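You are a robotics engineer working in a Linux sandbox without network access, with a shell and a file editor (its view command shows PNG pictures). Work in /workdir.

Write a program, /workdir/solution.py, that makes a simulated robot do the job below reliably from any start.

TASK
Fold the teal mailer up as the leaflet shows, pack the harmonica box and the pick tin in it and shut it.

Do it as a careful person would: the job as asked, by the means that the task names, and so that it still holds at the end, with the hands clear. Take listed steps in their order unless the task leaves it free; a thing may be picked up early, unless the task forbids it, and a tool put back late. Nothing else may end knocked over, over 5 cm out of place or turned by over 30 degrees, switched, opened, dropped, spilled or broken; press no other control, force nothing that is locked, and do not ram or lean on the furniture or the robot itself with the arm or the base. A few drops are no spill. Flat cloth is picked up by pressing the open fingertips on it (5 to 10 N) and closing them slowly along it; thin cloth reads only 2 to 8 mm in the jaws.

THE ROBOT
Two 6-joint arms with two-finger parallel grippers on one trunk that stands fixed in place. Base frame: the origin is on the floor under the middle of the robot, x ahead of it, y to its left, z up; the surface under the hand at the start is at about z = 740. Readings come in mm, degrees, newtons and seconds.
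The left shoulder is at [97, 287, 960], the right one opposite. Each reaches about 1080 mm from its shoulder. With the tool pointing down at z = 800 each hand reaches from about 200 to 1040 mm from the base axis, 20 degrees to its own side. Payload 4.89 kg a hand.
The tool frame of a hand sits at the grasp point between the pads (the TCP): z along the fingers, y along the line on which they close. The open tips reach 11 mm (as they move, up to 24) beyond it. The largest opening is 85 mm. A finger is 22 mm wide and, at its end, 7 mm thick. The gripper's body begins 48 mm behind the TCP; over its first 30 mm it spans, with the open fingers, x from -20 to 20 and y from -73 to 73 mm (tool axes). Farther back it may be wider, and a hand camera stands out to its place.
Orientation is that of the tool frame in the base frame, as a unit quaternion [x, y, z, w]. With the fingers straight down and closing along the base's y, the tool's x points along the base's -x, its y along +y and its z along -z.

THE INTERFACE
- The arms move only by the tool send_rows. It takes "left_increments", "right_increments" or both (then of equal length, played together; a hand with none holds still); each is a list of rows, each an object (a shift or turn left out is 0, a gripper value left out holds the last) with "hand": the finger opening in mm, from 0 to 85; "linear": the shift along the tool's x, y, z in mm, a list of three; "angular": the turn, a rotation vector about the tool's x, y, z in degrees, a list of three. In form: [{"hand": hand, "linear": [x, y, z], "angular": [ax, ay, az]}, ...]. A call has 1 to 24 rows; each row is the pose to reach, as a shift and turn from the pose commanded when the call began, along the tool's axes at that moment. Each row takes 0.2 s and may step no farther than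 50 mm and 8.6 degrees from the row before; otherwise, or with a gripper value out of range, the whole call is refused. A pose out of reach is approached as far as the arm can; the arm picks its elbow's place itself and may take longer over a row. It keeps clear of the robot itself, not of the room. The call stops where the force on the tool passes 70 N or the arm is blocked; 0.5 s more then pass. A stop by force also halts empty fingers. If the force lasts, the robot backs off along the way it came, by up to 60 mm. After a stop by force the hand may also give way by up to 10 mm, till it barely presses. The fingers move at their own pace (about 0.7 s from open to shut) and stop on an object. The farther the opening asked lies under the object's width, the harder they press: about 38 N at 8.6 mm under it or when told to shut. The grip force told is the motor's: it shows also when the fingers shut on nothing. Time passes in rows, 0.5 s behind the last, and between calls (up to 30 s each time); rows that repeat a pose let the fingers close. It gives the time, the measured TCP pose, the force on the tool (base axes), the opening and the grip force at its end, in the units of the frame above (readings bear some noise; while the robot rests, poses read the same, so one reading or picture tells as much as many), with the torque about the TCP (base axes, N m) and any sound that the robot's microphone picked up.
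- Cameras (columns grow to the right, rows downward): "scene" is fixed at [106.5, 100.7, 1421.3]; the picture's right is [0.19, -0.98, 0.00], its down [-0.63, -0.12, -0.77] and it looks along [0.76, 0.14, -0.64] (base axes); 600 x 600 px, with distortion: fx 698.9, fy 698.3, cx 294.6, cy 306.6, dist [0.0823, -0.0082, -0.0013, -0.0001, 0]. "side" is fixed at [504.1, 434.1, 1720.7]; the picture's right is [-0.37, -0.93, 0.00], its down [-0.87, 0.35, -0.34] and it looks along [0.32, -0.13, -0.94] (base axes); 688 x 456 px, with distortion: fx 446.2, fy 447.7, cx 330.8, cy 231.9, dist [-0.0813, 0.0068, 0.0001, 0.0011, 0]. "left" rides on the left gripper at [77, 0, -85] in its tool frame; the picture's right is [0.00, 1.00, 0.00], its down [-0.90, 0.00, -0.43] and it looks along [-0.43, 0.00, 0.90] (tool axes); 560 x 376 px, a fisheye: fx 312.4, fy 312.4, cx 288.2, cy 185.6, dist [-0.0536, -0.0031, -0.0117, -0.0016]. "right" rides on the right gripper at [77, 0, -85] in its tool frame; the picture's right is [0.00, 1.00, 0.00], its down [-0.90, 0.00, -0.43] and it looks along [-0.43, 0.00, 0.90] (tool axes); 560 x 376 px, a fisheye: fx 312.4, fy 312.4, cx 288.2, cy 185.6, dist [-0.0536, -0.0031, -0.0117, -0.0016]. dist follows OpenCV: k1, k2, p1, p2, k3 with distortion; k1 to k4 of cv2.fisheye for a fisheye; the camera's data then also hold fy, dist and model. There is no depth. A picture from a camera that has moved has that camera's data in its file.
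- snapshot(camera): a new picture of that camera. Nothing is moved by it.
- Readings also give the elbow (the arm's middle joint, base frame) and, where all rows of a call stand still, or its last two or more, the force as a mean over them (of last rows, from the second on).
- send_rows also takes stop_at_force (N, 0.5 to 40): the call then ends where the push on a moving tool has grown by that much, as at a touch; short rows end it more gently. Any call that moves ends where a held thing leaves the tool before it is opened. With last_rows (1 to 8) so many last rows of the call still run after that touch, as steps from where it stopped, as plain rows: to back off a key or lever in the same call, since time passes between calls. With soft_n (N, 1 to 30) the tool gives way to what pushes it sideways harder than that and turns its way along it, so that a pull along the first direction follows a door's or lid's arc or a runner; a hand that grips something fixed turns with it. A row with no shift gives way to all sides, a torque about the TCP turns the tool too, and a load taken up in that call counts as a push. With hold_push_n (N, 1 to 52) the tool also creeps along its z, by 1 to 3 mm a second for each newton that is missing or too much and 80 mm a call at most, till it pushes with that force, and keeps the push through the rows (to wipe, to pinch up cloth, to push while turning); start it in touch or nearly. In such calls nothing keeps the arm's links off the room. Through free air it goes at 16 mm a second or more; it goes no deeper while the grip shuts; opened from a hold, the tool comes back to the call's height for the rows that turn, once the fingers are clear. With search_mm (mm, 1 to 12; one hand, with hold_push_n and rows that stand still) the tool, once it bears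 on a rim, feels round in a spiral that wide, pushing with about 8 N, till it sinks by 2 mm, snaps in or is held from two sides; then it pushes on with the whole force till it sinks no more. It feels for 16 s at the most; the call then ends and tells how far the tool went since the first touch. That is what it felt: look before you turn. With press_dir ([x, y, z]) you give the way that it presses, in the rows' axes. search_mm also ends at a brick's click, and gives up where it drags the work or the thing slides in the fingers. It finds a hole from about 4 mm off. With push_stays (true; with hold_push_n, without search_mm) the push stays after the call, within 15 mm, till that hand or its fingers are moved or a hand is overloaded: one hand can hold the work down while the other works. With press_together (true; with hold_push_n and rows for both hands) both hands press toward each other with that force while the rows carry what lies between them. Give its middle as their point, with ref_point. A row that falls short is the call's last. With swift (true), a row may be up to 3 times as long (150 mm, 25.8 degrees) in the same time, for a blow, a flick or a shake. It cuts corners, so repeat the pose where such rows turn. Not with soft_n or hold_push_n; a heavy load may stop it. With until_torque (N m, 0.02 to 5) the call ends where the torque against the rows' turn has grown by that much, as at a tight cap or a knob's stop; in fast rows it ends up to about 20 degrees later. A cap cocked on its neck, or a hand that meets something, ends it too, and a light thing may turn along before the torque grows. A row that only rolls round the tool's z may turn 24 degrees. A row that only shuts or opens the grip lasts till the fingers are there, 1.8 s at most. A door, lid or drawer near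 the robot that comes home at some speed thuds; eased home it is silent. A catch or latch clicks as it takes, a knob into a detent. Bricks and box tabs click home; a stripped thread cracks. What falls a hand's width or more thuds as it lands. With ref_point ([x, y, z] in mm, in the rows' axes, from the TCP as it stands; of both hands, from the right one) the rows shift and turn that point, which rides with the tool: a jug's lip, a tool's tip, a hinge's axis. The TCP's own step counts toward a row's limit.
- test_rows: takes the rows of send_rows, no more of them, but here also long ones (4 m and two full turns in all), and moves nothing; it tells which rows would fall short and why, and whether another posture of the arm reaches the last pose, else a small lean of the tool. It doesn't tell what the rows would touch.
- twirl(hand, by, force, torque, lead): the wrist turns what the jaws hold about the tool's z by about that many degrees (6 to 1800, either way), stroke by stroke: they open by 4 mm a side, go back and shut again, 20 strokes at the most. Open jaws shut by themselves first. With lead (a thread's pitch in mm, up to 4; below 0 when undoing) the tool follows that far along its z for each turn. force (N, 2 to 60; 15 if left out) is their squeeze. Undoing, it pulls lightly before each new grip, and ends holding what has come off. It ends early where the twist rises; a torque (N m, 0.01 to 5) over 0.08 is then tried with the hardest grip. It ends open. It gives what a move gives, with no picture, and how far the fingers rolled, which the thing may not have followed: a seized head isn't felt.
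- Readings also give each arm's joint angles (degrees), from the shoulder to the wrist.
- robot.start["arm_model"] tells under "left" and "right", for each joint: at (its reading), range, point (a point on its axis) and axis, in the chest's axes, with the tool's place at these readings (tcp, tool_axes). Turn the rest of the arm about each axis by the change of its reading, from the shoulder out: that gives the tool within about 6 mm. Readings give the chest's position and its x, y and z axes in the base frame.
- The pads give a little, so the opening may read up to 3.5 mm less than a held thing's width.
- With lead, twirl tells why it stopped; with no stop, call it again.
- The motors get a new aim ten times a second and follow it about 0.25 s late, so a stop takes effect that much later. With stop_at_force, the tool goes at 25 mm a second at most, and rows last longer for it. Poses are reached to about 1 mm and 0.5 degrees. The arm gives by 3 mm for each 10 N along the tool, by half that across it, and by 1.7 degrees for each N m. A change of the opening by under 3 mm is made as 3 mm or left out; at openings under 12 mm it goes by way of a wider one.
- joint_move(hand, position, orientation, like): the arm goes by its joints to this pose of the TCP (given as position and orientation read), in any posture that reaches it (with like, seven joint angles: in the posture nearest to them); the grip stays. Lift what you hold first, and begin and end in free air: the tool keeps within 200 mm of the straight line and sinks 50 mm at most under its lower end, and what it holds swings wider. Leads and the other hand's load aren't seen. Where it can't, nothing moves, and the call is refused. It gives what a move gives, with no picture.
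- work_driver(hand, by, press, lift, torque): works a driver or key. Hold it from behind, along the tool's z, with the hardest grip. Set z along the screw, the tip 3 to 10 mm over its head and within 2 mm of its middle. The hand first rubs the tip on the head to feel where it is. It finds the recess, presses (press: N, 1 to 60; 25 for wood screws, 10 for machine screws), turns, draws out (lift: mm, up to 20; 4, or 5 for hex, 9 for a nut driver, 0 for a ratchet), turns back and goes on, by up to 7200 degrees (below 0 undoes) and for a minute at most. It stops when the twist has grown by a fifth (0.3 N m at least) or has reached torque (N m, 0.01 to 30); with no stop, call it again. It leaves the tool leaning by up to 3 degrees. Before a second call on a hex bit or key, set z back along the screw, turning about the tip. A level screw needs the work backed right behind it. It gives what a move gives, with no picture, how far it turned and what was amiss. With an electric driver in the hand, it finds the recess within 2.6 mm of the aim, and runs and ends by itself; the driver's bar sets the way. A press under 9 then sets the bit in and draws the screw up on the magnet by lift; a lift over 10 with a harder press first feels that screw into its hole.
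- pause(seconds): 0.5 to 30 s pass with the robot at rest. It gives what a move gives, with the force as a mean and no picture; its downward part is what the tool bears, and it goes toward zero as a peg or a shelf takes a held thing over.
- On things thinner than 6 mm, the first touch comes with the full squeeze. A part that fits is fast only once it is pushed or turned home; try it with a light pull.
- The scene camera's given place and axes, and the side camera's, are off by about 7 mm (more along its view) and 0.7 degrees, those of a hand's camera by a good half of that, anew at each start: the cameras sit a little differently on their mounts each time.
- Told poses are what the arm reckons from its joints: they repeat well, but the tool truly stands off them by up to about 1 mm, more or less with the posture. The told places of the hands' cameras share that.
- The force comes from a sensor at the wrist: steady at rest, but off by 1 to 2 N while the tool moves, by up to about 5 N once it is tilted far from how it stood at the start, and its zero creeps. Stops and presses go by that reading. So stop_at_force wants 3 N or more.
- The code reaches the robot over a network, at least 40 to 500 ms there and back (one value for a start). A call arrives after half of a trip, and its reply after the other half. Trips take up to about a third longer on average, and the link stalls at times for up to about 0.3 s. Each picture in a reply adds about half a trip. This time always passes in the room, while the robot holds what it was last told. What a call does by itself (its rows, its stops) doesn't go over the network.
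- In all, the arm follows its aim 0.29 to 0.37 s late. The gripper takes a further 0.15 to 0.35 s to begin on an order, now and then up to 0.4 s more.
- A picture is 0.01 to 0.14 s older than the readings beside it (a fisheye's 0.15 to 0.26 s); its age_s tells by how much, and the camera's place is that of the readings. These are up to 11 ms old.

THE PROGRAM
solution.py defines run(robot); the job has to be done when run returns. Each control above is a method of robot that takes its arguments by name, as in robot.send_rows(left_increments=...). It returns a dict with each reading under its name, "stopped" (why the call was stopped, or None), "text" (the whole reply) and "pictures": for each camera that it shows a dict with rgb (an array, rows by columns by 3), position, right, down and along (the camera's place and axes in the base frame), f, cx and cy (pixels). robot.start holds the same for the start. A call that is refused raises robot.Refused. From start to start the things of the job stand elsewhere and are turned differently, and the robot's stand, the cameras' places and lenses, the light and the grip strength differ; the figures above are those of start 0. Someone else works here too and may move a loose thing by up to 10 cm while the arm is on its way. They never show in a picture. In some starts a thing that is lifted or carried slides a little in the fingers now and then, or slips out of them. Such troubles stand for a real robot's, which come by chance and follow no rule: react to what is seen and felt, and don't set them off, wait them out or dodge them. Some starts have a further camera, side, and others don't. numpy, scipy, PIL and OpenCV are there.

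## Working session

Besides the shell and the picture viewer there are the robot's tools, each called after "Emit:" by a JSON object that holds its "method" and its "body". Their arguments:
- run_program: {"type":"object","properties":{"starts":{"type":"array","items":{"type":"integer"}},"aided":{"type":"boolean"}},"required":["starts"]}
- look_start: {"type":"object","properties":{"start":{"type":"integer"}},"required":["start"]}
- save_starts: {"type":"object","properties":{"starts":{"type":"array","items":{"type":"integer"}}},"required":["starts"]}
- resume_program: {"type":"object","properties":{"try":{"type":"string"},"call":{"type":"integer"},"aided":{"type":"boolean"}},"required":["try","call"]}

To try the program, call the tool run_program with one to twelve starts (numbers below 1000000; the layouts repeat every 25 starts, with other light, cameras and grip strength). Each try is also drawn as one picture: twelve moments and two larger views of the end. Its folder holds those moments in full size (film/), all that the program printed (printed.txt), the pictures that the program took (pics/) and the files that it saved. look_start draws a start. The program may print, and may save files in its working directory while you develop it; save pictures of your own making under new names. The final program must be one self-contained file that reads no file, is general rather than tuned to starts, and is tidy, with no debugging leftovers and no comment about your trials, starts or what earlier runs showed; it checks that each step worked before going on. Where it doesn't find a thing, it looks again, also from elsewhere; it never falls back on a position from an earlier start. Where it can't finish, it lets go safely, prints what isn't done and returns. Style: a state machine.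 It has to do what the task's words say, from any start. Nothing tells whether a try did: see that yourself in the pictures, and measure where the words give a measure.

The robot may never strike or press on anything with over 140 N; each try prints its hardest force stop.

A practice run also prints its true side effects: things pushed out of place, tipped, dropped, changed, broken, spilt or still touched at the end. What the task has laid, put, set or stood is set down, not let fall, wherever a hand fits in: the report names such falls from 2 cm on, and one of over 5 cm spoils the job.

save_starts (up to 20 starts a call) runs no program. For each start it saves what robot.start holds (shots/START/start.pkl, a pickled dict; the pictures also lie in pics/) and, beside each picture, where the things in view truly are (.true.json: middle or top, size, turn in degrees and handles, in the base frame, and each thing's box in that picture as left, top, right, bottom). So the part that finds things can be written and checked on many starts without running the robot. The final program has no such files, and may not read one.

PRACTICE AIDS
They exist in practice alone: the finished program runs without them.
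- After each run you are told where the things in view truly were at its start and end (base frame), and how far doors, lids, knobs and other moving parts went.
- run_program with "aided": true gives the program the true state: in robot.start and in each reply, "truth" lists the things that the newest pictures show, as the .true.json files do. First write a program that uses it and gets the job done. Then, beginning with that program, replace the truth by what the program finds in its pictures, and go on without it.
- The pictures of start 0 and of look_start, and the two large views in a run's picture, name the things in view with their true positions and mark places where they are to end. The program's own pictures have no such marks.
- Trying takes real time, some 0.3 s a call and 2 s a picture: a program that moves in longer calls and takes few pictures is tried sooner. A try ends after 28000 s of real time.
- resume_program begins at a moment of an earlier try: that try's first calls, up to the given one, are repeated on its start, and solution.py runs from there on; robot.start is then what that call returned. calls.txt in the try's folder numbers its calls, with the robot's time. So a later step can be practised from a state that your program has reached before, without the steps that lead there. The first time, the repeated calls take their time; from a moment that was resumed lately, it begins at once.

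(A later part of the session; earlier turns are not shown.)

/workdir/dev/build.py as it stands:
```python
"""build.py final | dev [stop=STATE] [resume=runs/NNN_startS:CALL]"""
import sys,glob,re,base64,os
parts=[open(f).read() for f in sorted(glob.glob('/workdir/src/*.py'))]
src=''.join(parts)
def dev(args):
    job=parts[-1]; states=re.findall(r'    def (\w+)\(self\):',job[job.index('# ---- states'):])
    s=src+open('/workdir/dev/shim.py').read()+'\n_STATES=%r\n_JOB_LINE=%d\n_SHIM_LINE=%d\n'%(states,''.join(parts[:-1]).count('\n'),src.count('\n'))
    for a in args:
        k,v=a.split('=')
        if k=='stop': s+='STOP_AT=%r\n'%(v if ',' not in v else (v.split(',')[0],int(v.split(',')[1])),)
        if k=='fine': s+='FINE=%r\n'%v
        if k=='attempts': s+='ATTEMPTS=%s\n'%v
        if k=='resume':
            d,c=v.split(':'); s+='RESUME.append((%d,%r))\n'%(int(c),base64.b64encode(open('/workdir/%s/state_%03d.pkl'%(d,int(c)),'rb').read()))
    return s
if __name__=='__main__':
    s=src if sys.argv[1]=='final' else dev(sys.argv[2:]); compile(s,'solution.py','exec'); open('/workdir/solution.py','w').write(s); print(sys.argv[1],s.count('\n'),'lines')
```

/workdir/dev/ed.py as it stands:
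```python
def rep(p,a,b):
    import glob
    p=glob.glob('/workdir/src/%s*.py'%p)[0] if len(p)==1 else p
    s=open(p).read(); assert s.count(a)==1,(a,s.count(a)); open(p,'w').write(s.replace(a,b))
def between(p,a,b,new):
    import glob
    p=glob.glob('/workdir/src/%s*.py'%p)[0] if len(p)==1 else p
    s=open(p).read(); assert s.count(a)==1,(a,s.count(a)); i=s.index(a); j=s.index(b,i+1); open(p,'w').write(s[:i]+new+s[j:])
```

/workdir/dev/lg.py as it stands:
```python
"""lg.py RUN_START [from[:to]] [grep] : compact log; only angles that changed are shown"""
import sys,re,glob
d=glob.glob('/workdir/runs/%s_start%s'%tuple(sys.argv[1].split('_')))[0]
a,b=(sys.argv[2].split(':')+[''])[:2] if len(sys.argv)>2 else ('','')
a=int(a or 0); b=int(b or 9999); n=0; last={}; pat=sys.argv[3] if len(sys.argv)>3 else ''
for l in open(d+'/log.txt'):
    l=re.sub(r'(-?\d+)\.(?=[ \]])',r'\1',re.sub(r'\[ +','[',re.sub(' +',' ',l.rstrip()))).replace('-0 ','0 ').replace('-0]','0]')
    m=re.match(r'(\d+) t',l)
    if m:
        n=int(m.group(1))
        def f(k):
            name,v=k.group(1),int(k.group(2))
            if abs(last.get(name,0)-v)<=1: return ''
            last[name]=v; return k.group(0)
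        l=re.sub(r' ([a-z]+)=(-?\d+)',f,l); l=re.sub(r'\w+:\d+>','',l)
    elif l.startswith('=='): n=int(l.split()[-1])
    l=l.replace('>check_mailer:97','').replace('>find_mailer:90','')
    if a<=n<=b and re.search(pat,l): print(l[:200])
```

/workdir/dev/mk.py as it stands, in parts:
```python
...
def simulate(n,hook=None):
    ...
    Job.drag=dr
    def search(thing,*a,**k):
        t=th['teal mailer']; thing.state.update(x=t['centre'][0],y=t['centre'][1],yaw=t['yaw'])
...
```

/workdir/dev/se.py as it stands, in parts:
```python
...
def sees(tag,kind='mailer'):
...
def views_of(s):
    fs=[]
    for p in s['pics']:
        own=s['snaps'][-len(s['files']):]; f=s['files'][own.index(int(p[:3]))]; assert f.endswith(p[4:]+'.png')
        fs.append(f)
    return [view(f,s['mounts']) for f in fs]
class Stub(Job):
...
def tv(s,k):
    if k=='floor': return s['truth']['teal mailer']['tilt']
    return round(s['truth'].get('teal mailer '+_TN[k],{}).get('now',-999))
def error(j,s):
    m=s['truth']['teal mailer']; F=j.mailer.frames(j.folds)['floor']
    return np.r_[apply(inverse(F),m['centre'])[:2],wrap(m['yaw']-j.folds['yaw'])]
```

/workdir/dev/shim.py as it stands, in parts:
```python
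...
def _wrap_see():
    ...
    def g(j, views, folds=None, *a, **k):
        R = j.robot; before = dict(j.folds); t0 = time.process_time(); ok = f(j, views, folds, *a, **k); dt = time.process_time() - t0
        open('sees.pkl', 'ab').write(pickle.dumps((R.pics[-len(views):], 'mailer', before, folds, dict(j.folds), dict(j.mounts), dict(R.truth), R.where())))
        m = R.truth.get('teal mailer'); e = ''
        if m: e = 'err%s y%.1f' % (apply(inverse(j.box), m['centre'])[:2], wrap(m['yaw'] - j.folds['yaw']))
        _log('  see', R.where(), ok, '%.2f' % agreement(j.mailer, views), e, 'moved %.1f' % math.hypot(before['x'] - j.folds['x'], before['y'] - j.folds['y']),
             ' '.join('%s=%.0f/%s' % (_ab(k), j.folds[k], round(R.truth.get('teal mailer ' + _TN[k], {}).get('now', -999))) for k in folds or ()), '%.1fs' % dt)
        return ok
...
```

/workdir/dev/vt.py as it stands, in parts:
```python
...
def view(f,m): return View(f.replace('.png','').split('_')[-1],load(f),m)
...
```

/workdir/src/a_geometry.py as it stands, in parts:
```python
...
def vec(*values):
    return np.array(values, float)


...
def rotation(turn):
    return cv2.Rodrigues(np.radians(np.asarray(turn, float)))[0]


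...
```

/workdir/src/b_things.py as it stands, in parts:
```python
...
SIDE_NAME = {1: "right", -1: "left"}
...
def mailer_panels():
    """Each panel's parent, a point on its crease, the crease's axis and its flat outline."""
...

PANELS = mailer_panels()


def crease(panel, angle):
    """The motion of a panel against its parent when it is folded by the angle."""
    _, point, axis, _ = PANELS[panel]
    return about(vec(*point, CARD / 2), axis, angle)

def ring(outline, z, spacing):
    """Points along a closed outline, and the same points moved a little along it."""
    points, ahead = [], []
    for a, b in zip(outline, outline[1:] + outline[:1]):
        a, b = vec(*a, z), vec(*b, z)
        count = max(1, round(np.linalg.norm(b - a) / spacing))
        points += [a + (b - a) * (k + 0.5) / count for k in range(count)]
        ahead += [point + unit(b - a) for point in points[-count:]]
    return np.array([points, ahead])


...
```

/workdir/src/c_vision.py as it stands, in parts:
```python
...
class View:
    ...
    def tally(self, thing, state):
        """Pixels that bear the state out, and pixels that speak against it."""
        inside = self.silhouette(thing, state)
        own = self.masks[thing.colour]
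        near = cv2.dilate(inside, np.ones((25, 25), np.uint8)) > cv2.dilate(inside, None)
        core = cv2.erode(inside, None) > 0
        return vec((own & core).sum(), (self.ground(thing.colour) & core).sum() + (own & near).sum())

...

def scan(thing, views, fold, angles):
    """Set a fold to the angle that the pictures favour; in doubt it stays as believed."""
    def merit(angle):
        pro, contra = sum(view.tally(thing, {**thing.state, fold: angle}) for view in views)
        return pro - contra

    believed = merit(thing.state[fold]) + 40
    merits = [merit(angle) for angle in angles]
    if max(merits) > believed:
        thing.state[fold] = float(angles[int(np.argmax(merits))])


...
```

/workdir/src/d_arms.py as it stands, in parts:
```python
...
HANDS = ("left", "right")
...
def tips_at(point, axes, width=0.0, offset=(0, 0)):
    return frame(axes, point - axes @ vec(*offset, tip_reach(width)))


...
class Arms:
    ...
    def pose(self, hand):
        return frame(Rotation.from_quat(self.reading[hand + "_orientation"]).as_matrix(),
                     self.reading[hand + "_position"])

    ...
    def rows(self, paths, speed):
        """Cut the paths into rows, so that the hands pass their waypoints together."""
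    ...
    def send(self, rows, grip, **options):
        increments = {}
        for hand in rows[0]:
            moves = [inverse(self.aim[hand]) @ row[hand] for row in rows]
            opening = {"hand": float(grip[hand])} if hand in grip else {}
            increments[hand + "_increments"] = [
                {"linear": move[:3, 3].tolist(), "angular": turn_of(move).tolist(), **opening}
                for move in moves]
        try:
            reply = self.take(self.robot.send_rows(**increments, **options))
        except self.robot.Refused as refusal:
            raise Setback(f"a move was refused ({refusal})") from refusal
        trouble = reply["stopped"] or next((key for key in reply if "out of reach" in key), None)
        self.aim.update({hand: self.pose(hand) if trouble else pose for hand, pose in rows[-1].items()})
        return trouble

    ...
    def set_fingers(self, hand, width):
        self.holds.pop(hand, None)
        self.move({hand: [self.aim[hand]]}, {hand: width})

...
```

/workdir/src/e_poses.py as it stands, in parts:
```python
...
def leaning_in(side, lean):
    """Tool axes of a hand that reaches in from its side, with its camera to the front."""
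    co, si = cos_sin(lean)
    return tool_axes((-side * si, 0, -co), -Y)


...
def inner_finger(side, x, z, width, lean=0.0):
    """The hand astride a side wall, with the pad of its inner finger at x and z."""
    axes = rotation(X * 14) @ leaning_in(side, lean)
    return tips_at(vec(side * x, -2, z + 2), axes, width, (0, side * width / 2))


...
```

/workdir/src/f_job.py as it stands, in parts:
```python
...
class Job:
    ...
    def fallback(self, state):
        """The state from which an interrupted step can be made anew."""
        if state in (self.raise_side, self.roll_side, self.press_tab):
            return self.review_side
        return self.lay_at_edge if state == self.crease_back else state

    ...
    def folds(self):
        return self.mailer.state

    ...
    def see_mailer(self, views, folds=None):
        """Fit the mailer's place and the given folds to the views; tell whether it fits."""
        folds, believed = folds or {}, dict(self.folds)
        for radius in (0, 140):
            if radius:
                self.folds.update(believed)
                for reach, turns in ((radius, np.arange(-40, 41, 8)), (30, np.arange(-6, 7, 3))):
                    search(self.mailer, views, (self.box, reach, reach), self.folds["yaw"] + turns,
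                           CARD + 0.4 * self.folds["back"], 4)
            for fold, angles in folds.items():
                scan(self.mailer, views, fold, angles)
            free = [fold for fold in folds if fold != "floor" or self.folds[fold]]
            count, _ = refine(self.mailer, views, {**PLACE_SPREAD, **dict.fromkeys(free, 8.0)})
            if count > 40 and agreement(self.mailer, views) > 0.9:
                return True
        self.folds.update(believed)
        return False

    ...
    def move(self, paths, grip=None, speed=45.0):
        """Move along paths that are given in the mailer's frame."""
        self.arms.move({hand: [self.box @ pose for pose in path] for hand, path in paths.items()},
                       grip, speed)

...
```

```bash
cd /workdir; python3 - <<'E'
exec(open('dev/ed.py').read())
between('e',"INNER_ROLL = (","SIDE_SWEEP",'''TOP_CREASE = ((81.5, 75, 30), (75.5, 70, 18), (73.5, 66, 6), (73, 60, -3), *[(73, 53, -5)] * 5, (74, 64, 0),
              (76, 67.5, 0))
INNER_ROLL = ((59, 64, 8), (58, 57, 8), (56, 49, 6), (54, 40, 3), (52, 30, 0), (51.5, 19, 0))
''')
between('f','''        self.move({hand: [inner_finger(side, 90, 63''','''        self.folds.update({hand + " top": 80.0''','''        curled = self.folds[hand + " top"] > 30
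        self.move({hand: [inner_finger(side, x, z, 0, lean)
                          for x, z, lean in ((90, 61 if curled else 75, 38), *TOP_CREASE)]})
        self.arms.set_fingers(hand, 34)
        self.move({hand: [inner_finger(side, x, z, 34, lean) for x, z, lean in INNER_ROLL]})
''')
E
python3 dev/mk.py 2,17 v only=roll_side | cut -c1-130;  python3 dev/build.py dev attempts=1 stop=raise_back fine=roll_side resume=runs/025_start17:70
```

```text
The mailer is packed and shut.
start 2 edge 164 clock 315 calls 118
roll_side:388                              t 98 n16 h  26 [ -9  23 128 149  60  87] [ 37  43  82 137  97  29] 
roll_side:390                              t100 n 1 h  18 [ -9  23 128 149  60  87] [ 37  43  82 137  97  29] 
roll_side:391                              t102 n 6 h  28 [ -9  23 128 149  60  87] [ 38  48  82 142  97  30] 
roll_side:393                              t103 n 3 h  40 [ -9  23 128 149  60  87] [ 37  47  83 142  97  29] 
roll_side:394                              t104 n 2 h  44 [ -9  23 128 149  60  87] [ 37  46  83 142  97  29] 
roll_side:395                              t106 n 1 h  44 [ -9  23 128 149  60  87] [ 37  46  83 142  97  29] 
roll_side:398                              t107 n 1 h  43 [ -9  23 128 149  60  87] [ 37  47  84 142  97  29] 
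roll_side:399                              t109 n 6 h  42 [ -9  23 128 149  60  87] [ 37  47  84 143  97  29] 
roll_side:400                              t110 n 2 h  19 [ -9  23 128 149  60  87] [ 37  42  82 136  97  29] 
roll_side:388                              t171 n16 h  41 [ 11  23 119 155  94  18] [ 25  39  98 147  64 -70] 
roll_side:390                              t172 n 1 h  45 [ 11  23 119 155  94  18] [ 25  39  98 147  64 -70] 
roll_side:391                              t174 n 6 h  42 [ 12  29 120 162  94  18] [ 25  39  98 147  64 -70] 
roll_side:393                              t175 n 3 h  51 [ 11  28 120 162  94  18] [ 25  39  98 147  64 -70] 
roll_side:394                              t177 n 2 h  56 [ 11  28 120 161  94  17] [ 25  39  98 147  64 -70] 
roll_side:395                              t178 n 1 h  57 [ 11  28 120 161  94  17] [ 25  39  98 147  64 -70] 
roll_side:398                              t179 n 1 h  54 [ 11  28 121 162  94  17] [ 25  39  98 147  64 -70] 
roll_side:399                              t181 n 6 h  50 [ 11  30 121 164  94  17] [ 25  39  98 147  64 -70] 
roll_side:400                              t182 n 2 h  51 [ 11  21 119 153  94  17] [ 25  39  98 147  64 -70] 
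The mailer is packed and shut.
start 17 edge 113 clock 326 calls 120
roll_side:388                              t106 n16 h  26 [-15  19 134 148  60  81] [ 41  43  81 136  98  33] 
roll_side:390                              t107 n 1 h  18 [-15  19 134 148  60  81] [ 41  43  81 136  98  33] 
roll_side:391                              t109 n 6 h  28 [-15  19 134 148  60  81] [ 42  48  81 140  98  34] 
roll_side:393                              t111 n 3 h  40 [-15  19 134 148  60  81] [ 41  47  82 141  98  33] 
roll_side:394                              t112 n 2 h  44 [-15  19 134 148  60  81] [ 41  46  83 141  98  33] 
roll_side:395                              t113 n 1 h  44 [-15  19 134 148  60  81] [ 41  46  83 141  98  33] 
roll_side:398                              t114 n 1 h  43 [-15  19 134 148  60  81] [ 41  47  83 141  98  33] 
roll_side:399                              t116 n 6 h  42 [-15  19 134 148  60  81] [ 41  48  83 142  98  33] 
roll_side:400                              t118 n 2 h  19 [-15  19 134 148  60  81] [ 41  42  81 135  98  33] 
roll_side:388                              t178 n16 h  41 [  8  18 127 158  93  14] [ 29  39  99 150  65 -65] 
roll_side:390                              t179 n 1 h  45 [  8  18 127 158  93  14] [ 29  39  99 150  65 -65] 
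roll_side:391                              t181 n 6 h  42 [  8  25 127 166  94  15] [ 29  39  99 150  65 -65] 
roll_side:393                              t183 n 3 h  51 [  7  24 128 166  93  14] [ 29  39  99 150  65 -65] 
roll_side:394                              t184 n 2 h  56 [  7  23 128 165  93  14] [ 29  39  99 150  65 -65] 
roll_side:395                              t185 n 1 h  57 [  7  23 128 165  93  14] [ 29  39  99 150  65 -65] 
roll_side:398                              t186 n 1 h  54 [  7  25 128 167  93  14] [ 29  39  99 150  65 -65] 
roll_side:399                              t188 n 6 h  50 [  7  26 129 168  93  14] [ 29  39  99 150  65 -65] 
roll_side:400                              t190 n 2 h  51 [  7  16 127 156  93  14] [ 29  39  99 150  65 -65] 
dev 1397 lines
```

```bash
cd /workdir; python3 - <<'E'
exec(open('dev/ed.py').read())
between('e','def inner_finger','def wall_top_press','''def inner_finger(side, x, z, width, lean=0.0):
    """The hand astride a side wall, with the pad of its inner finger at x and z.

    On the left, which is folded last, it also leans forward to clear the raised lid.
    """
    tilt, lift = (14, 2.5) if side < 0 else (0, 0)
    axes = rotation(X * tilt) @ leaning_in(side, lean)
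    return tips_at(vec(side * x, -3, z + lift), axes, width, (0, side * width / 2))


''')
E
python3 dev/mk.py 17 v only=roll_side | cut -c1-60 | head -12;  python3 dev/build.py dev attempts=1 stop=raise_back fine=roll_side resume=runs/025_start17:70
```

```text
The mailer is packed and shut.
start 17 edge 113 clock 326 calls 120
roll_side:388                              t106 n15 h  34 [-
roll_side:390                              t107 n 1 h  26 [-
roll_side:391                              t109 n 6 h  34 [-
roll_side:393                              t111 n 3 h  47 [-
roll_side:394                              t112 n 2 h  51 [-
roll_side:395                              t113 n 1 h  51 [-
roll_side:398                              t114 n 1 h  50 [-
roll_side:399                              t116 n 6 h  49 [-
roll_side:400                              t117 n 2 h  26 [-
roll_side:388                              t178 n16 h  41 [ 
dev 1401 lines
```

Emit:
{"method": "resume_program", "body": {"try": "025_start17", "call": 70, "aided": true}}

```text
start 17: the program ran to its end; ended at 180 s after 44 calls; force stops 0; side effects: mo mailer front is still touched; picture: runs/028_start17/film.png
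truly, at the start (base frame, mm): teal mailer middle [777.0, 398.0, 741.0], turned -167.0 degrees; harmonica box middle [1035.0, 610.0, 750.0], turned 70.0 degrees; teal mailer inside top [778.0, 394.0, 743.0], turned -167.0 degrees; pick tin middle [552.0, 113.0, 748.0], turned -86.0 degrees; yellow patch plug middle [654.0, 3.0, 747.0], turned -43.0 degrees; yellow patch lead middle [581.0, -98.0, 743.0]; teal mailer right inner wall middle [601.0, 357.0, 741.0], turned to -0.0 degrees (shut 90.0, open 0.0); yellow patch plug middle [682.0, -25.0, 747.0], turned -43.0 degrees; teal mailer right front ear middle [663.0, 448.0, 741.0], turned to -0.0 degrees (shut 90.0, open 0.0); blue patch plug middle [710.0, -53.0, 747.0], turned -43.0 degrees; teal mailer right wall top middle [633.0, 365.0, 741.0], turned to -0.0 degrees (shut 90.0, open 0.0); blue patch lead middle [637.0, -155.0, 743.0]; blue patch plug middle [739.0, -82.0, 747.0], turned -43.0 degrees; teal mailer right outer wall middle [666.0, 372.0, 741.0], turned to -0.0 degrees (shut 90.0, open 0.0); purple patch plug middle [767.0, -110.0, 747.0], turned -43.0 degrees; purple patch lead middle [694.0, -212.0, 743.0]
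truly, at the end (base frame, mm): teal mailer middle [565.0, 236.0, 742.0], turned -83.0 degrees; harmonica box middle [1035.0, 610.0, 750.0], turned 70.0 degrees; teal mailer inside top [569.0, 236.0, 743.0], turned -83.0 degrees; pick tin middle [440.0, -43.0, 748.0], turned 70.0 degrees; teal mailer front wall middle [520.0, 231.0, 772.0], turned to 91.2 degrees (shut 90.0, open 0.0); teal mailer left front ear middle [509.0, 329.0, 771.0], turned to 0.1 degrees (shut 90.0, open 0.0); teal mailer left outer wall middle [551.0, 349.0, 742.0], turned to 0.7 degrees (shut 90.0, open 0.0); teal mailer left wall top middle [547.0, 383.0, 743.0], turned to 0.2 degrees (shut 90.0, open 0.0); teal mailer left back ear middle [621.0, 343.0, 759.0], turned to 0.1 degrees (shut 90.0, open 0.0); teal mailer back wall middle [635.0, 244.0, 760.0], turned to 36.6 degrees (shut 90.0, open 0.0); teal mailer right front ear middle [549.0, 153.0, 771.0], turned to 89.4 degrees (shut 90.0, open 0.0); teal mailer right inner wall middle [574.0, 160.0, 774.0], turned to 98.7 degrees (shut 90.0, open 0.0); teal mailer right wall top middle [575.0, 156.0, 804.0], turned to 80.5 degrees (shut 90.0, open 0.0); teal mailer right outer wall middle [575.0, 153.0, 773.0], turned to 89.6 degrees (shut 90.0, open 0.0); teal mailer left inner wall middle [543.0, 415.0, 743.0], turned to 0.1 degrees (shut 90.0, open 0.0); teal mailer right back ear middle [631.0, 163.0, 774.0], turned to 89.1 degrees (shut 90.0, open 0.0)
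truly, parts that move: teal mailer right inner wall turns from 90 (shut) to 0 (open) degrees: -0 at the start, -0 to 110.7 on the way, 98.7 at the end; teal mailer right front ear turns from 90 (shut) to 0 (open) degrees: -0 at the start, -0 to 93.2 on the way, 89.4 at the end; teal mailer right wall top turns from 90 (shut) to 0 (open) degrees: -0 at the start, -0 to 80.5 on the way, 80.5 at the end; teal mailer right outer wall turns from 90 (shut) to 0 (open) degrees: -0 at the start, -0 to 90.6 on the way, 89.6 at the end; teal mailer front wall turns from 90 (shut) to 0 (open) degrees: 91.2 at the start, 91.1 to 91.8 on the way, 91.2 at the end; teal mailer left front ear turns from 90 (shut) to 0 (open) degrees: 0.1 at the start, 0.1 to 0.1 on the way, 0.1 at the end; teal mailer left outer wall turns from 90 (shut) to 0 (open) degrees: 0.7 at the start, 0.7 to 0.7 on the way, 0.7 at the end; teal mailer right back ear turns from 90 (shut) to 0 (open) degrees: 86.5 at the start, 86.3 to 90.2 on the way, 89.1 at the end
Not done: folding the mailer, packing the pick tin, packing the harmonica box, shutting the lid
t=0 f=91 b=37 lfe=0 lbe=0 lo=1 lt=0 li=0 rfe=89 rbe=89 rw=0 ro=90 rt=80 ri=99
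```

```bash
cd /workdir; python3 dev/lg.py 028_17 70:120 | cut -c1-170
```

```text
== roll_side side 1 call 70
71 t132 roll_side:388 box[-1 2 1] y0 t0 L[-1 0 4] R[-1 -3 0] w3.2/0.0 f=91 b=37 rfe=89 rbe=86 ro=86 rt=4 ri=4
72 t133 roll_side:388 box[-1 2 1] y0 t0 L[-3 -1 5] R[2 -1 -1] w3.2/0.0 rbe=90 ro=90 rt=10 ri=6
73 t134 roll_side:388 box[-2 2 1] y0 t0 L[-3 0 5] R[4 -2 1] w3.2/0.0 rfe=92 rt=16 ri=8
74 t135 roll_side:388 box[-2 2 1] y0 t0 L[-5 -1 5] R[4 0 3] w3.2/0.0 rt=30
75 t136 roll_side:388 box[-2 2 1] y0 t0 L[-4 0 4] R[1 0 6] w3.2/0.0 rt=41
76 t137 roll_side:388 box[-2 2 1] y0 t0 L[-5 -1 5] R[3 0 4] w2.9/0.0 rt=52
77 t138 roll_side:388 box[-2 2 1] y0 t0 L[-3 0 4] R[2 0 7] w2.9/0.0 rt=64
78 t139 roll_side:388 box[-2 2 1] y0 t0 L[-4 0 4] R[4 -2 11] w2.9/0.0 rfe=90 rt=69 ri=11
79 t140 roll_side:388 box[-2 2 1] y0 t0 L[-4 1 4] R[4 -5 22] w2.9/0.0 rt=71 ri=20
80 t141 roll_side:388 box[-2 2 1] y0 t0 L[-4 1 3] R[5 -5 21] w2.9/0.0 rt=73
81 t142 roll_side:388 box[-2 2 1] y0 t0 L[-4 1 3] R[5 -5 21] w2.9/0.0
82 t143 roll_side:388 box[-2 2 1] y0 t0 L[-4 0 4] R[6 -5 21] w2.9/0.0
83 t144 roll_side:388 box[-2 2 1] y0 t0 L[-4 0 4] R[5 -5 21] w2.9/0.0
84 t145 roll_side:388 box[-2 2 1] y0 t0 L[-3 0 4] R[0 0 3] w2.9/0.0 rbe=88 rt=70 ri=12
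85 t146 roll_side:388 box[-2 2 1] y0 t0 L[-4 -1 5] R[0 0 2] w2.9/0.0 ro=88 rt=62
86 t147 roll_side:390 box[-2 2 1] y0 t0 L[-4 -1 5] R[1 0 1] w2.9/33.9 rbe=90 ro=90 rt=66 ri=15
87 t148 roll_side:391 box[-2 2 1] y0 t0 L[-3 0 5] R[0 0 3] w2.9/33.9 rt=68 ri=20
88 t149 roll_side:391 box[-2 2 1] y0 t0 L[-3 -1 5] R[0 -1 6] w3.2/34.4 rt=70 ri=33
89 t150 roll_side:391 box[-2 2 1] y0 t0 L[-4 -1 5] R[-1 0 4] w3.2/34.4 ri=56
90 t151 roll_side:391 box[-2 2 1] y0 t0 L[-3 -1 4] R[0 -1 3] w3.2/33.9 rt=73 ri=64
91 t152 roll_side:391 box[-1 2 1] y0 t0 L[-1 -1 5] R[-1 0 2] w3.2/33.9 rbe=88 ro=88 rt=76 ri=69
92 t153 roll_side:391 box[-1 2 1] y0 t0 L[-3 -1 5] R[-1 0 1] w3.2/33.9 rt=78 ri=74
93 t155 roll_side:393 box[-1 2 2] y0 t0 L[2 -1 6] R[-3 0 -1] w3.2/18.4 rt=74 ri=95
94 t156 roll_side:393 box[-1 2 2] y0 t0 L[1 -1 4] R[-2 0 1] w3.2/18.4
95 t157 roll_side:393 box[-1 2 2] y0 t0 L[0 -2 5] R[-2 0 1] w3.2/18.4
96 t159 roll_side:394 box[0 1 2] y0 t0 L[0 0 0] R[-1 0 0] w3.2/10.4 ro=90 rt=69 ri=109 stopped in row 1 (right hand): the held thing left the tool;
97 t160 roll_side:394 box[0 1 2] y0 t0 L[1 0 0] R[-3 -1 0] w3.2/10.4
98 t161 roll_side:394 box[0 1 2] y0 t0 L[1 0 0] R[-2 -1 0] w3.2/10.4
99 t162 roll_side:395 box[0 1 2] y0 t0 L[0 0 0] R[-1 0 0] w3.2/9.1 rbe=90 ri=111
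100 t164 roll_side:398 box[0 1 2] y0 t0 L[-1 0 -2] R[2 -4 13] w3.2/9.1
101 t165 roll_side:399 box[0 1 2] y0 t0 L[-1 -1 1] R[0 0 0] w3.2/19.5 rt=71 ri=108
102 t166 roll_side:399 box[0 1 2] y0 t0 L[-1 -1 1] R[0 0 0] w3.2/19.5
103 t167 roll_side:399 box[0 1 2] y0 t0 L[-1 0 1] R[0 0 0] w3.2/19.5
104 t168 roll_side:399 box[0 1 2] y0 t0 L[-1 0 1] R[0 0 0] w3.2/19.5
105 t169 roll_side:399 box[0 1 2] y0 t0 L[-2 -1 1] R[0 0 0] w3.2/19.5
106 t170 roll_side:399 box[0 1 2] y0 t0 L[-1 0 1] R[0 0 0] w3.2/19.5
107 t171 roll_side:400 box[0 1 2] y0 t0 L[-2 0 1] R[0 0 0] w3.2/19.5
108 t172 roll_side:400 box[0 1 2] y0 t0 L[-1 0 0] R[0 0 0] w3.2/19.5
== press_tab side 1 call 108
109 t174 press_tab:406 box[0 1 2] y0 t0 L[-1 0 1] R[-1 -2 0] w3.2/0.0
110 t177 press_tab:408 box[0 1 2] y0 t1 L[-1 0 0] R[-1 -1 -1] w3.2/0.0 rt=80 ri=99 click
111 t179 press_tab:411 box[0 1 2] y0 t1 L[-1 0 1] R[-1 -1 -1] w3.2/0.0
 see press_tab:413>check_mailer:101 True 0.99 err[0.5 0.6] y0.0 moved 1.2 ro=87/90 0.2s
== raise_back side 1 call 114
```

```bash
cd /workdir; python3 - <<'E'
exec(open('dev/ed.py').read())
rep('e',"(73, 60, -3), *[(73, 53, -5)] * 5, (74, 64, 0),","(73, 58, -3), *[(73, 46, -5)] * 6, (74, 62, 0),")
rep('d',"        self.aim.update({hand: self.pose(hand) if trouble else pose for hand, pose in rows[-1].items()})","        self.aim.update({hand: self.pose(hand) for hand in HANDS} if trouble else rows[-1])")
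E
cat dev/se.py tmp/s1.py tmp/s2.py
```

```text
"""offline replay of see_mailer: se.py RUN_START[,..] [v] [call]"""
import sys,glob,json,time,pickle
sys.path.insert(0,'/workdir/dev')
exec(''.join(open(f).read() for f in sorted(glob.glob('/workdir/src/*.py'))))
exec(open('/workdir/dev/vt.py').read().split('\n',2)[2])
_TN = {'front': 'front wall', 'back': 'back wall', 'lid': 'lid', 'tuck': 'tuck flap'}
for _s in ('left', 'right'):
    _TN.update({_s + ' front ear': _s + ' front ear', _s + ' back ear': _s + ' back ear', _s + ' wing': _s + ' lid wing',_s + ' outer': _s + ' outer wall', _s + ' top': _s + ' wall top', _s + ' inner': _s + ' inner wall'})
def ab(k): return ''.join(w[0] for w in k.split()) if ' ' in k else k[0:2] if k=='floor' else k[0]
def sees(tag,kind='mailer'):
    d='/workdir/runs/%s_start%s'%tuple(tag.split('_')); f=open(d+'/sees.pkl','rb'); out=[]
    files=sorted(glob.glob(d+'/pics/*.png')); files=[x for x in files if '/000_' not in x]
    calls=[l.split() for l in open(d+'/calls.txt')]; snaps=[int(c[0]) for c in calls if 'snapshot' in ' '.join(c)]
    while True:
        try: pics,name,before,folds,after,mounts,truth,where=pickle.load(f)
        except EOFError: break
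        if (name=='mailer')!=(kind=='mailer'): continue
        out.append(dict(dir=d,pics=pics,name=name,before={'floor':0.,**before} if name=='mailer' else before,folds=folds,after=after,mounts=mounts,truth=truth,where=where,files=files,snaps=snaps))
    return out
def views_of(s):
    fs=[]
    for p in s['pics']:
        own=s['snaps'][-len(s['files']):]; f=s['files'][own.index(int(p[:3]))]; assert f.endswith(p[4:]+'.png')
        fs.append(f)
    return [view(f,s['mounts']) for f in fs]
class Stub(Job):
    def __init__(s,st): s.mailer=Mailer(); s.mailer.state=dict(st); s.holder=None; s.loose={}
def tv(s,k):
    if k=='floor': return s['truth']['teal mailer']['tilt']
    return round(s['truth'].get('teal mailer '+_TN[k],{}).get('now',-999))
def error(j,s):
    m=s['truth']['teal mailer']; F=j.mailer.frames(j.folds)['floor']
    return np.r_[apply(inverse(F),m['centre'])[:2],wrap(m['yaw']-j.folds['yaw'])]
exec(open('/workdir/dev/se.py').read())
E=[]
for tag in sys.argv[1].split(','):
    for s in sees(tag):
        if s['truth']['teal mailer']['tilt']>3 or 'lay_at' in s['where']: continue
        V=views_of(s); row=[]
        j=Stub(s['before']); row.append(error(j,s))
        for free in (0,2,4):
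            j=Stub(s['before']); folds=s['folds'] or {}
            for fold,angles in folds.items(): scan(j.mailer,V,fold,angles)
            sp={**PLACE_SPREAD,**(dict.fromkeys([p for p in PANELS if p!='floor' and (j.folds[p]!=0 or p=='lid')],free) if free else {}),**dict.fromkeys(folds,8.)}
            refine(j.mailer,V,sp); row.append(error(j,s))
        E.append(row); np.abs(np.array(row)[1:]).max()>1.8 and print(tag,s['pics'][0],s['where'][:18],*row)
E=np.array(E); print(np.sqrt((E**2).mean(0)))
exec(open('/workdir/dev/se.py').read())
ims=[]
for a in sys.argv[1:]:
    tag,c=a.split(':')
    s=[s for s in sees(tag) if int(s['pics'][0][:3])==int(c)][0]
    V=views_of(s); j=Stub({'floor':0,**s['after']})
    for v in V:
        im=over(v,j.mailer,1); p=v.project(apply(j.box,(0,30,40)))
        if v.camera=='scene':
            x,y=np.clip(p,(150,100),(450,500)).astype(int); im=cv2.resize(im[y-100:y+100,x-150:x+150],(560,376))
        ims.append(im)
mont(ims,3)
```

```bash
cd /workdir; python3 tmp/s2.py 025_13:252 025_2:120 025_17:89
```

```text
(no output)
```

View /workdir/tmp/a.png

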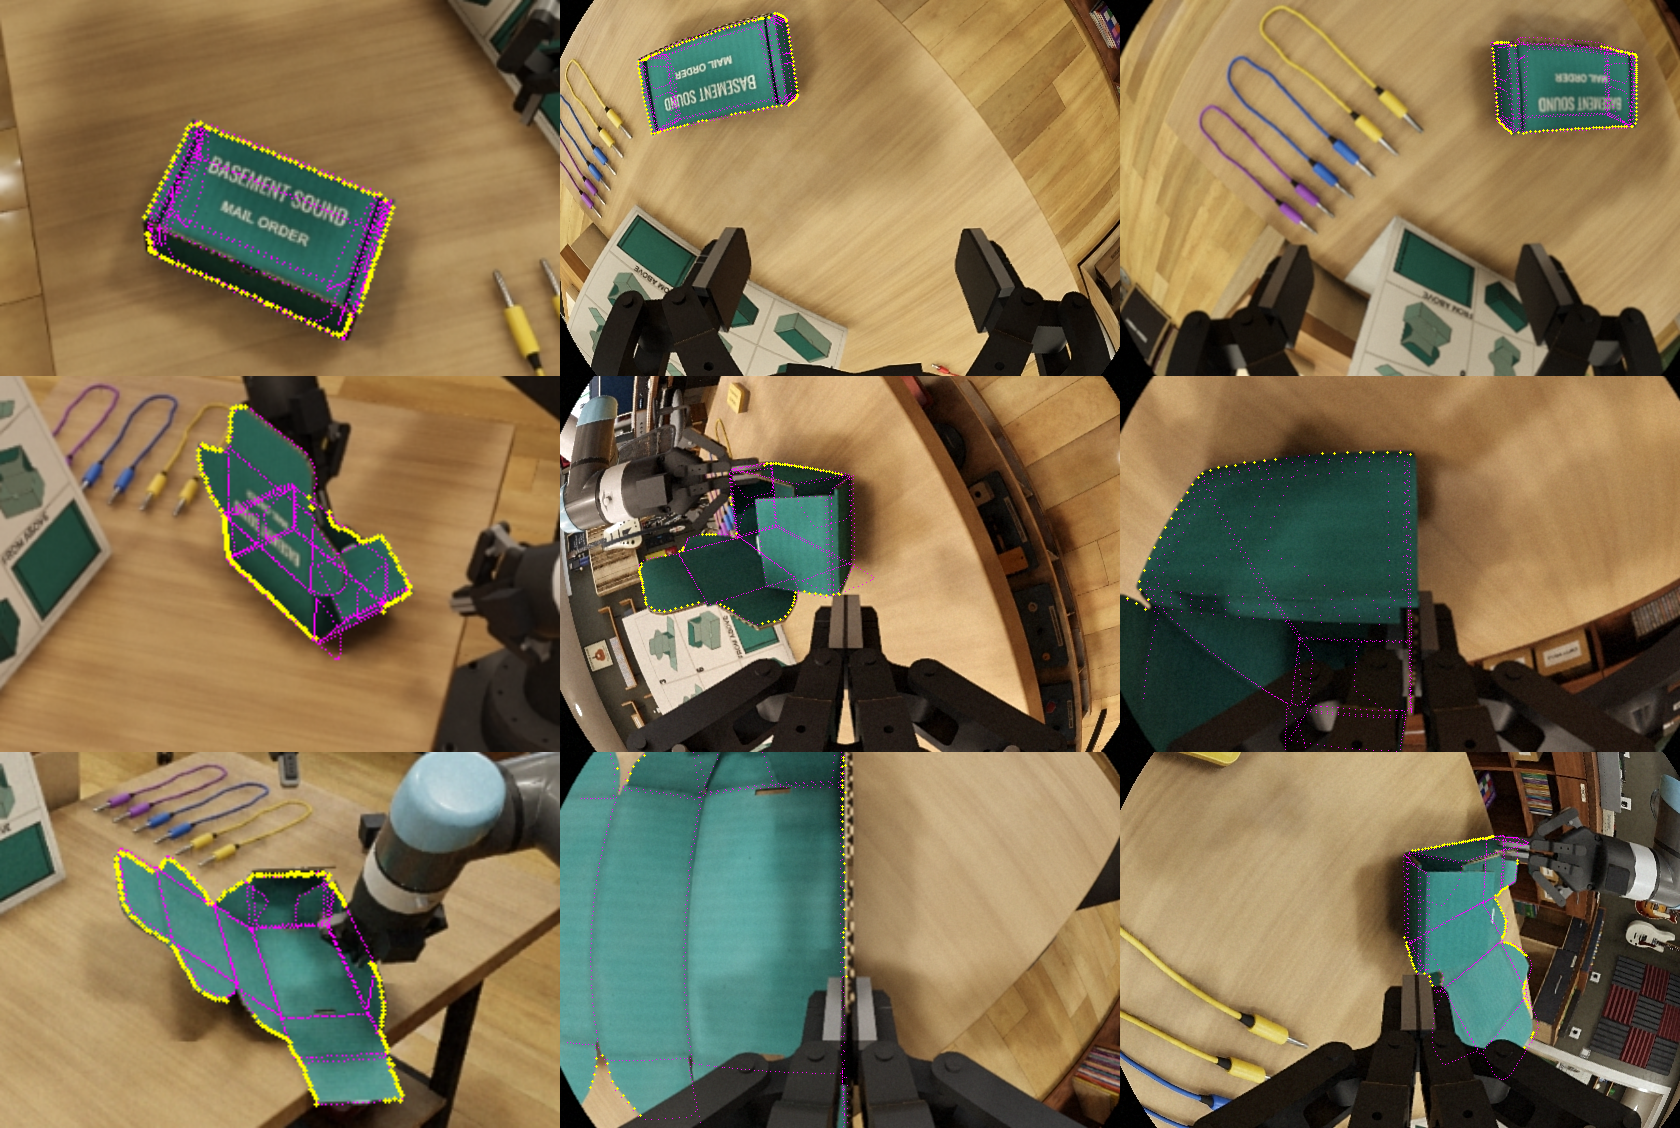

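```bash
cd /workdir; python3 - <<'E'
exec(open('dev/ed.py').read())
between('c','def scan(','def search(','''def scan(thing, views, choices):
    """Adopt the choice of state entries that the pictures favour; in doubt keep the belief."""
    def merit(choice):
        pro, contra = sum(view.tally(thing, {**thing.state, **choice}) for view in views)
        return pro - contra

    merits = [merit(choice) for choice in choices]
    if max(merits) > merit({}) + 40:
        thing.state.update(choices[int(np.argmax(merits))])


''')
rep('b','''def ring(outline''','''def angles_of(fold, angles):
    """The choices, for a look, of one fold's angle."""
    return {fold: [{fold: float(angle)} for angle in angles]}


def flap_shapes(side):
    """The shapes in which a side flap comes to rest: flat, raised, curled or locked."""
    shapes = [(0, 0, 0), (25, 4, 3), (90, 84, 96)]
    shapes += [(outer, *curl) for outer in (50, 70, 88) for curl in ((4, 3), (54, 15), (54, 38), (50, 62))]
    folds = [f"{SIDE_NAME[side]} {part}" for part in ("outer", "top", "inner")]
    return {"flap": [dict(zip(folds, map(float, shape))) for shape in shapes]}


def ring(outline''')
E
grep -n "check_mailer\|find_mailer\|see_mailer\|loose" src/f_job.py
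```

```text
25:        self.loose = {}
69:    def see_mailer(self, views, folds=None):
87:    def find_mailer(self, folds=None):
90:        folds = {**tipping, **self.loose, **(folds or {})}
94:            if self.see_mailer(self.look(), folds):
98:    def check_mailer(self, folds=None):
101:        if not self.see_mailer(self.look(), folds):
164:            self.find_mailer()
177:            self.check_mailer({"back": range(25, 95, 8)})
286:            self.find_mailer()
315:        self.check_mailer()
320:        self.loose["back"] = range(0, 60, 8)
331:        self.check_mailer({"back": range(0, 60, 8)})
334:        self.loose.update(front=range(0, 95, 10), back=range(25, 95, 8))
354:        self.loose.update(ears)
355:        self.check_mailer(ears)
364:        self.loose.update({f"{hand} {part}": range(0, 105, 12) for part in ("outer", "top", "inner")})
379:        self.check_mailer({f"{hand} {part}": range(0, 105, 12) for part in ("outer", "top")})
413:        self.check_mailer({hand + " outer": range(0, 105, 12)})
417:        self.loose = {"back": range(25, 95, 8), "front": (45, 70, 90)} if side > 0 else {}
425:        self.check_mailer({fold: angles for fold, angles in self.loose.items() if fold.startswith(hand)})
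440:        self.check_mailer({"back": range(40, 95, 8), "lid": (0,), "tuck": (0,)})
455:            self.check_mailer()
462:        self.check_mailer({"lid": range(-30, 20, 8), "tuck": range(0, 70, 12)})
467:        self.loose = {"lid": range(-40, 20, 8), "tuck": range(0, 90, 12)}
473:        self.check_mailer(self.loose)
481:        self.loose[hand + " wing"] = (0, 35, 70, 100)
504:        self.find_mailer()
515:        self.check_mailer()
570:        self.find_mailer({"lid": range(-40, 90, 8)})
588:        self.loose = {}
589:        self.find_mailer({"lid": range(40, 91, 5), "tuck": (60, 75, 90)})
```

```bash
cd /workdir; python3 - <<'E'
exec(open('dev/ed.py').read())
between('c','def scan(','def search(','''def scan(thing, views, folds, choices):
    """Set the folds to the choice of angles that the pictures favour; in doubt they stay."""
    def merit(choice):
        pro, contra = sum(view.tally(thing, {**thing.state, **choice}) for view in views)
        return pro - contra

    choices = [dict(zip(folds, np.array(choice, float, ndmin=1))) for choice in choices]
    merits = [merit(choice) for choice in choices]
    if max(merits) > merit({}) + 40:
        thing.state.update(choices[int(np.argmax(merits))])


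''')
between('b','def angles_of','def ring(outline','')
rep('b','''PANELS = mailer_panels()
''','''PANELS = mailer_panels()
# A side flap has three creases. It comes to rest flat, raised, curled over or locked.
FLAP = {side: (name + " outer", name + " top", name + " inner") for side, name in SIDE_NAME.items()}
FLAP_SHAPES = [(0, 0, 0), (25, 4, 3), (90, 84, 96)] + [
    (outer, *curl) for outer in (50, 70, 88) for curl in ((4, 3), (54, 15), (54, 38), (50, 62))]
''')
rep('f','''        folds, believed = folds or {}, dict(self.folds)
''','''        believed = dict(self.folds)
        folds = {key if isinstance(key, tuple) else (key,): angles for key, angles in (folds or {}).items()}
''')
rep('f','''            for fold, angles in folds.items():
                scan(self.mailer, views, fold, angles)
            free = [fold for fold in folds if fold != "floor" or self.folds[fold]]
''','''            for group, angles in folds.items():
                scan(self.mailer, views, group, angles)
            free = [fold for group in folds for fold in group if fold != "floor" or self.folds[fold]]
''')
rep('dev/shim.py',"for k in folds or ())","for g in folds or () for k in (g if isinstance(g, tuple) else (g,)))")
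E
cat > tmp/s4.py <<'E'
exec(open('/workdir/dev/se.py').read())
for tag in sys.argv[1].split(','):
    for s in sees(tag):
        if not any(k in s['where'] for k in ('review','raise_side','press_tab')): continue
        side=1 if any('right' in str(k) for k in s['folds']) else -1
        V=views_of(s); j=Stub(s['before']); t=[tv(s,k) for k in FLAP[side]]
        for k in ('front ear','back ear'): j.folds[SIDE_NAME[side]+' '+k]=88.
        ms=sorted(((int(np.subtract(*sum(v.tally(j.mailer,{**j.folds,**dict(zip(FLAP[side],c))}) for v in V))),c) for c in FLAP_SHAPES),reverse=True)
        ok=j.see_mailer(V,{FLAP[side]:FLAP_SHAPES})
        print(tag,s['pics'][0][:3],s['where'][:10],side,t,[round(j.folds[k]) for k in FLAP[side]],error(j,s),[(m-ms[0][0],c) for m,c in ms[:3]])
E
python3 tmp/s4.py 025_2,025_13,025_17,025_21
```

```text
025_2 060 raise_side 1 [86, 6, 5] [87, 4, 3] [ 1.8 -2.8 -0.6] [(0, (88, 4, 3)), (-1220, (70, 4, 3)), (-1321, (90, 84, 96))]
025_2 074 press_tab: 1 [90, 82, 98] [88, 84, 96] [ 1.4 -2.7 -0.3] [(0, (88, 54, 38)), (-4, (88, 50, 62)), (-30, (90, 84, 96))]
025_2 108 raise_side -1 [87, 6, 5] [91, 2, 2] [ 0.8 -1.2  0.6] [(0, (88, 4, 3)), (-114, (88, 54, 38)), (-122, (90, 84, 96))]
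025_2 120 review_sid -1 [89, 54, 36] [54, 52, 36] [ 0.7 -1.  -0.2] [(0, (50, 54, 38)), (-99, (50, 54, 15)), (-393, (50, 50, 62))]
025_2 124 raise_side -1 [87, 54, 36] [91, 1, 87] [ 0.7 -1.3  0.4] [(0, (90, 84, 96)), (-1, (88, 54, 38)), (-21, (88, 50, 62))]
025_13 084 raise_side 1 [87, 5, 5] [90, -1, -1] [-0.1 -1.4 -0.2] [(0, (88, 4, 3)), (-4, (90, 84, 96)), (-9, (88, 54, 15))]
025_13 098 press_tab: 1 [90, 81, 98] [91, 84, 96] [-0.4  0.7  0.7] [(0, (90, 84, 96)), (-6, (88, 50, 62)), (-12, (88, 54, 38))]
025_13 132 raise_side -1 [88, 5, 4] [89, 4, 4] [-1.  0.  1.] [(0, (88, 4, 3)), (-113, (88, 50, 62)), (-124, (88, 54, 38))]
025_13 145 review_sid -1 [89, 55, 36] [52, 56, 42] [-0.4 -0.5  1.5] [(0, (50, 54, 38)), (-177, (50, 54, 15)), (-328, (50, 50, 62))]
025_13 149 raise_side -1 [87, 55, 36] [89, 54, 38] [-0.6 -0.5  1.5] [(0, (88, 54, 38)), (-3, (88, 50, 62)), (-19, (90, 84, 96))]
025_13 163 press_tab: -1 [90, 95, 84] [90, 84, 96] [-0.4  0.1  1.4] [(0, (90, 84, 96)), (-57, (88, 54, 38)), (-63, (88, 50, 62))]
025_17 068 raise_side 1 [87, 5, 4] [90, 2, 1] [ 1.   0.6 -0.3] [(0, (88, 4, 3)), (-524, (70, 4, 3)), (-1312, (88, 54, 15))]
025_17 084 press_tab: 1 [50, 38, 61] [53, 54, 65] [-2.3  0.5 -0.4] [(0, (50, 50, 62)), (-3, (50, 54, 38)), (-455, (50, 54, 15))]
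025_17 089 review_sid 1 [50, 38, 61] [51, 87, 97] [ 0.5  0.3 -0.4] [(0, (70, 54, 38)), (-14, (70, 50, 62)), (-44, (50, 50, 62))]
025_17 093 raise_side 1 [87, 38, 61] [81, 87, 97] [ 1.7  0.2 -0.4] [(0, (88, 54, 38)), (-10, (88, 50, 62)), (-46, (90, 84, 96))]
025_17 105 review_sid 1 [52, 38, 66] [64, 54, 42] [-2.9 -0.6 -0.5] [(0, (70, 54, 38)), (-5, (70, 50, 62)), (-73, (50, 54, 38))]
025_17 109 raise_side 1 [86, 38, 66] [90, -2, 98] [ 1.9  0.  -0.5] [(0, (88, 50, 62)), (-4, (88, 54, 38)), (-34, (70, 50, 62))]
025_21 060 raise_side 1 [87, 6, 5] [90, 6, 4] [ 2.  -1.5 -0.5] [(0, (88, 4, 3)), (-10, (90, 84, 96)), (-45, (88, 50, 62))]
025_21 074 press_tab: 1 [90, 84, 96] [89, 50, 62] [1.3 0.5 0.3] [(0, (88, 50, 62)), (-12, (88, 54, 38)), (-23, (88, 4, 3))]
025_21 114 raise_side -1 [86, 5, 4] [97, 0, 0] [ 1.8 -0.2 -0.4] [(0, (88, 4, 3)), (-183, (88, 54, 15)), (-243, (88, 50, 62))]
025_21 126 review_sid -1 [89, 52, 61] [53, 52, 38] [ 2.2 -1.6 -0.8] [(0, (50, 54, 38)), (-282, (50, 54, 15)), (-420, (50, 50, 62))]
025_21 130 raise_side -1 [86, 52, 38] [88, -1, 95] [ 1.7 -1.1 -0.4] [(0, (88, 50, 62)), (-1, (88, 54, 38)), (-81, (88, 54, 15))]
```

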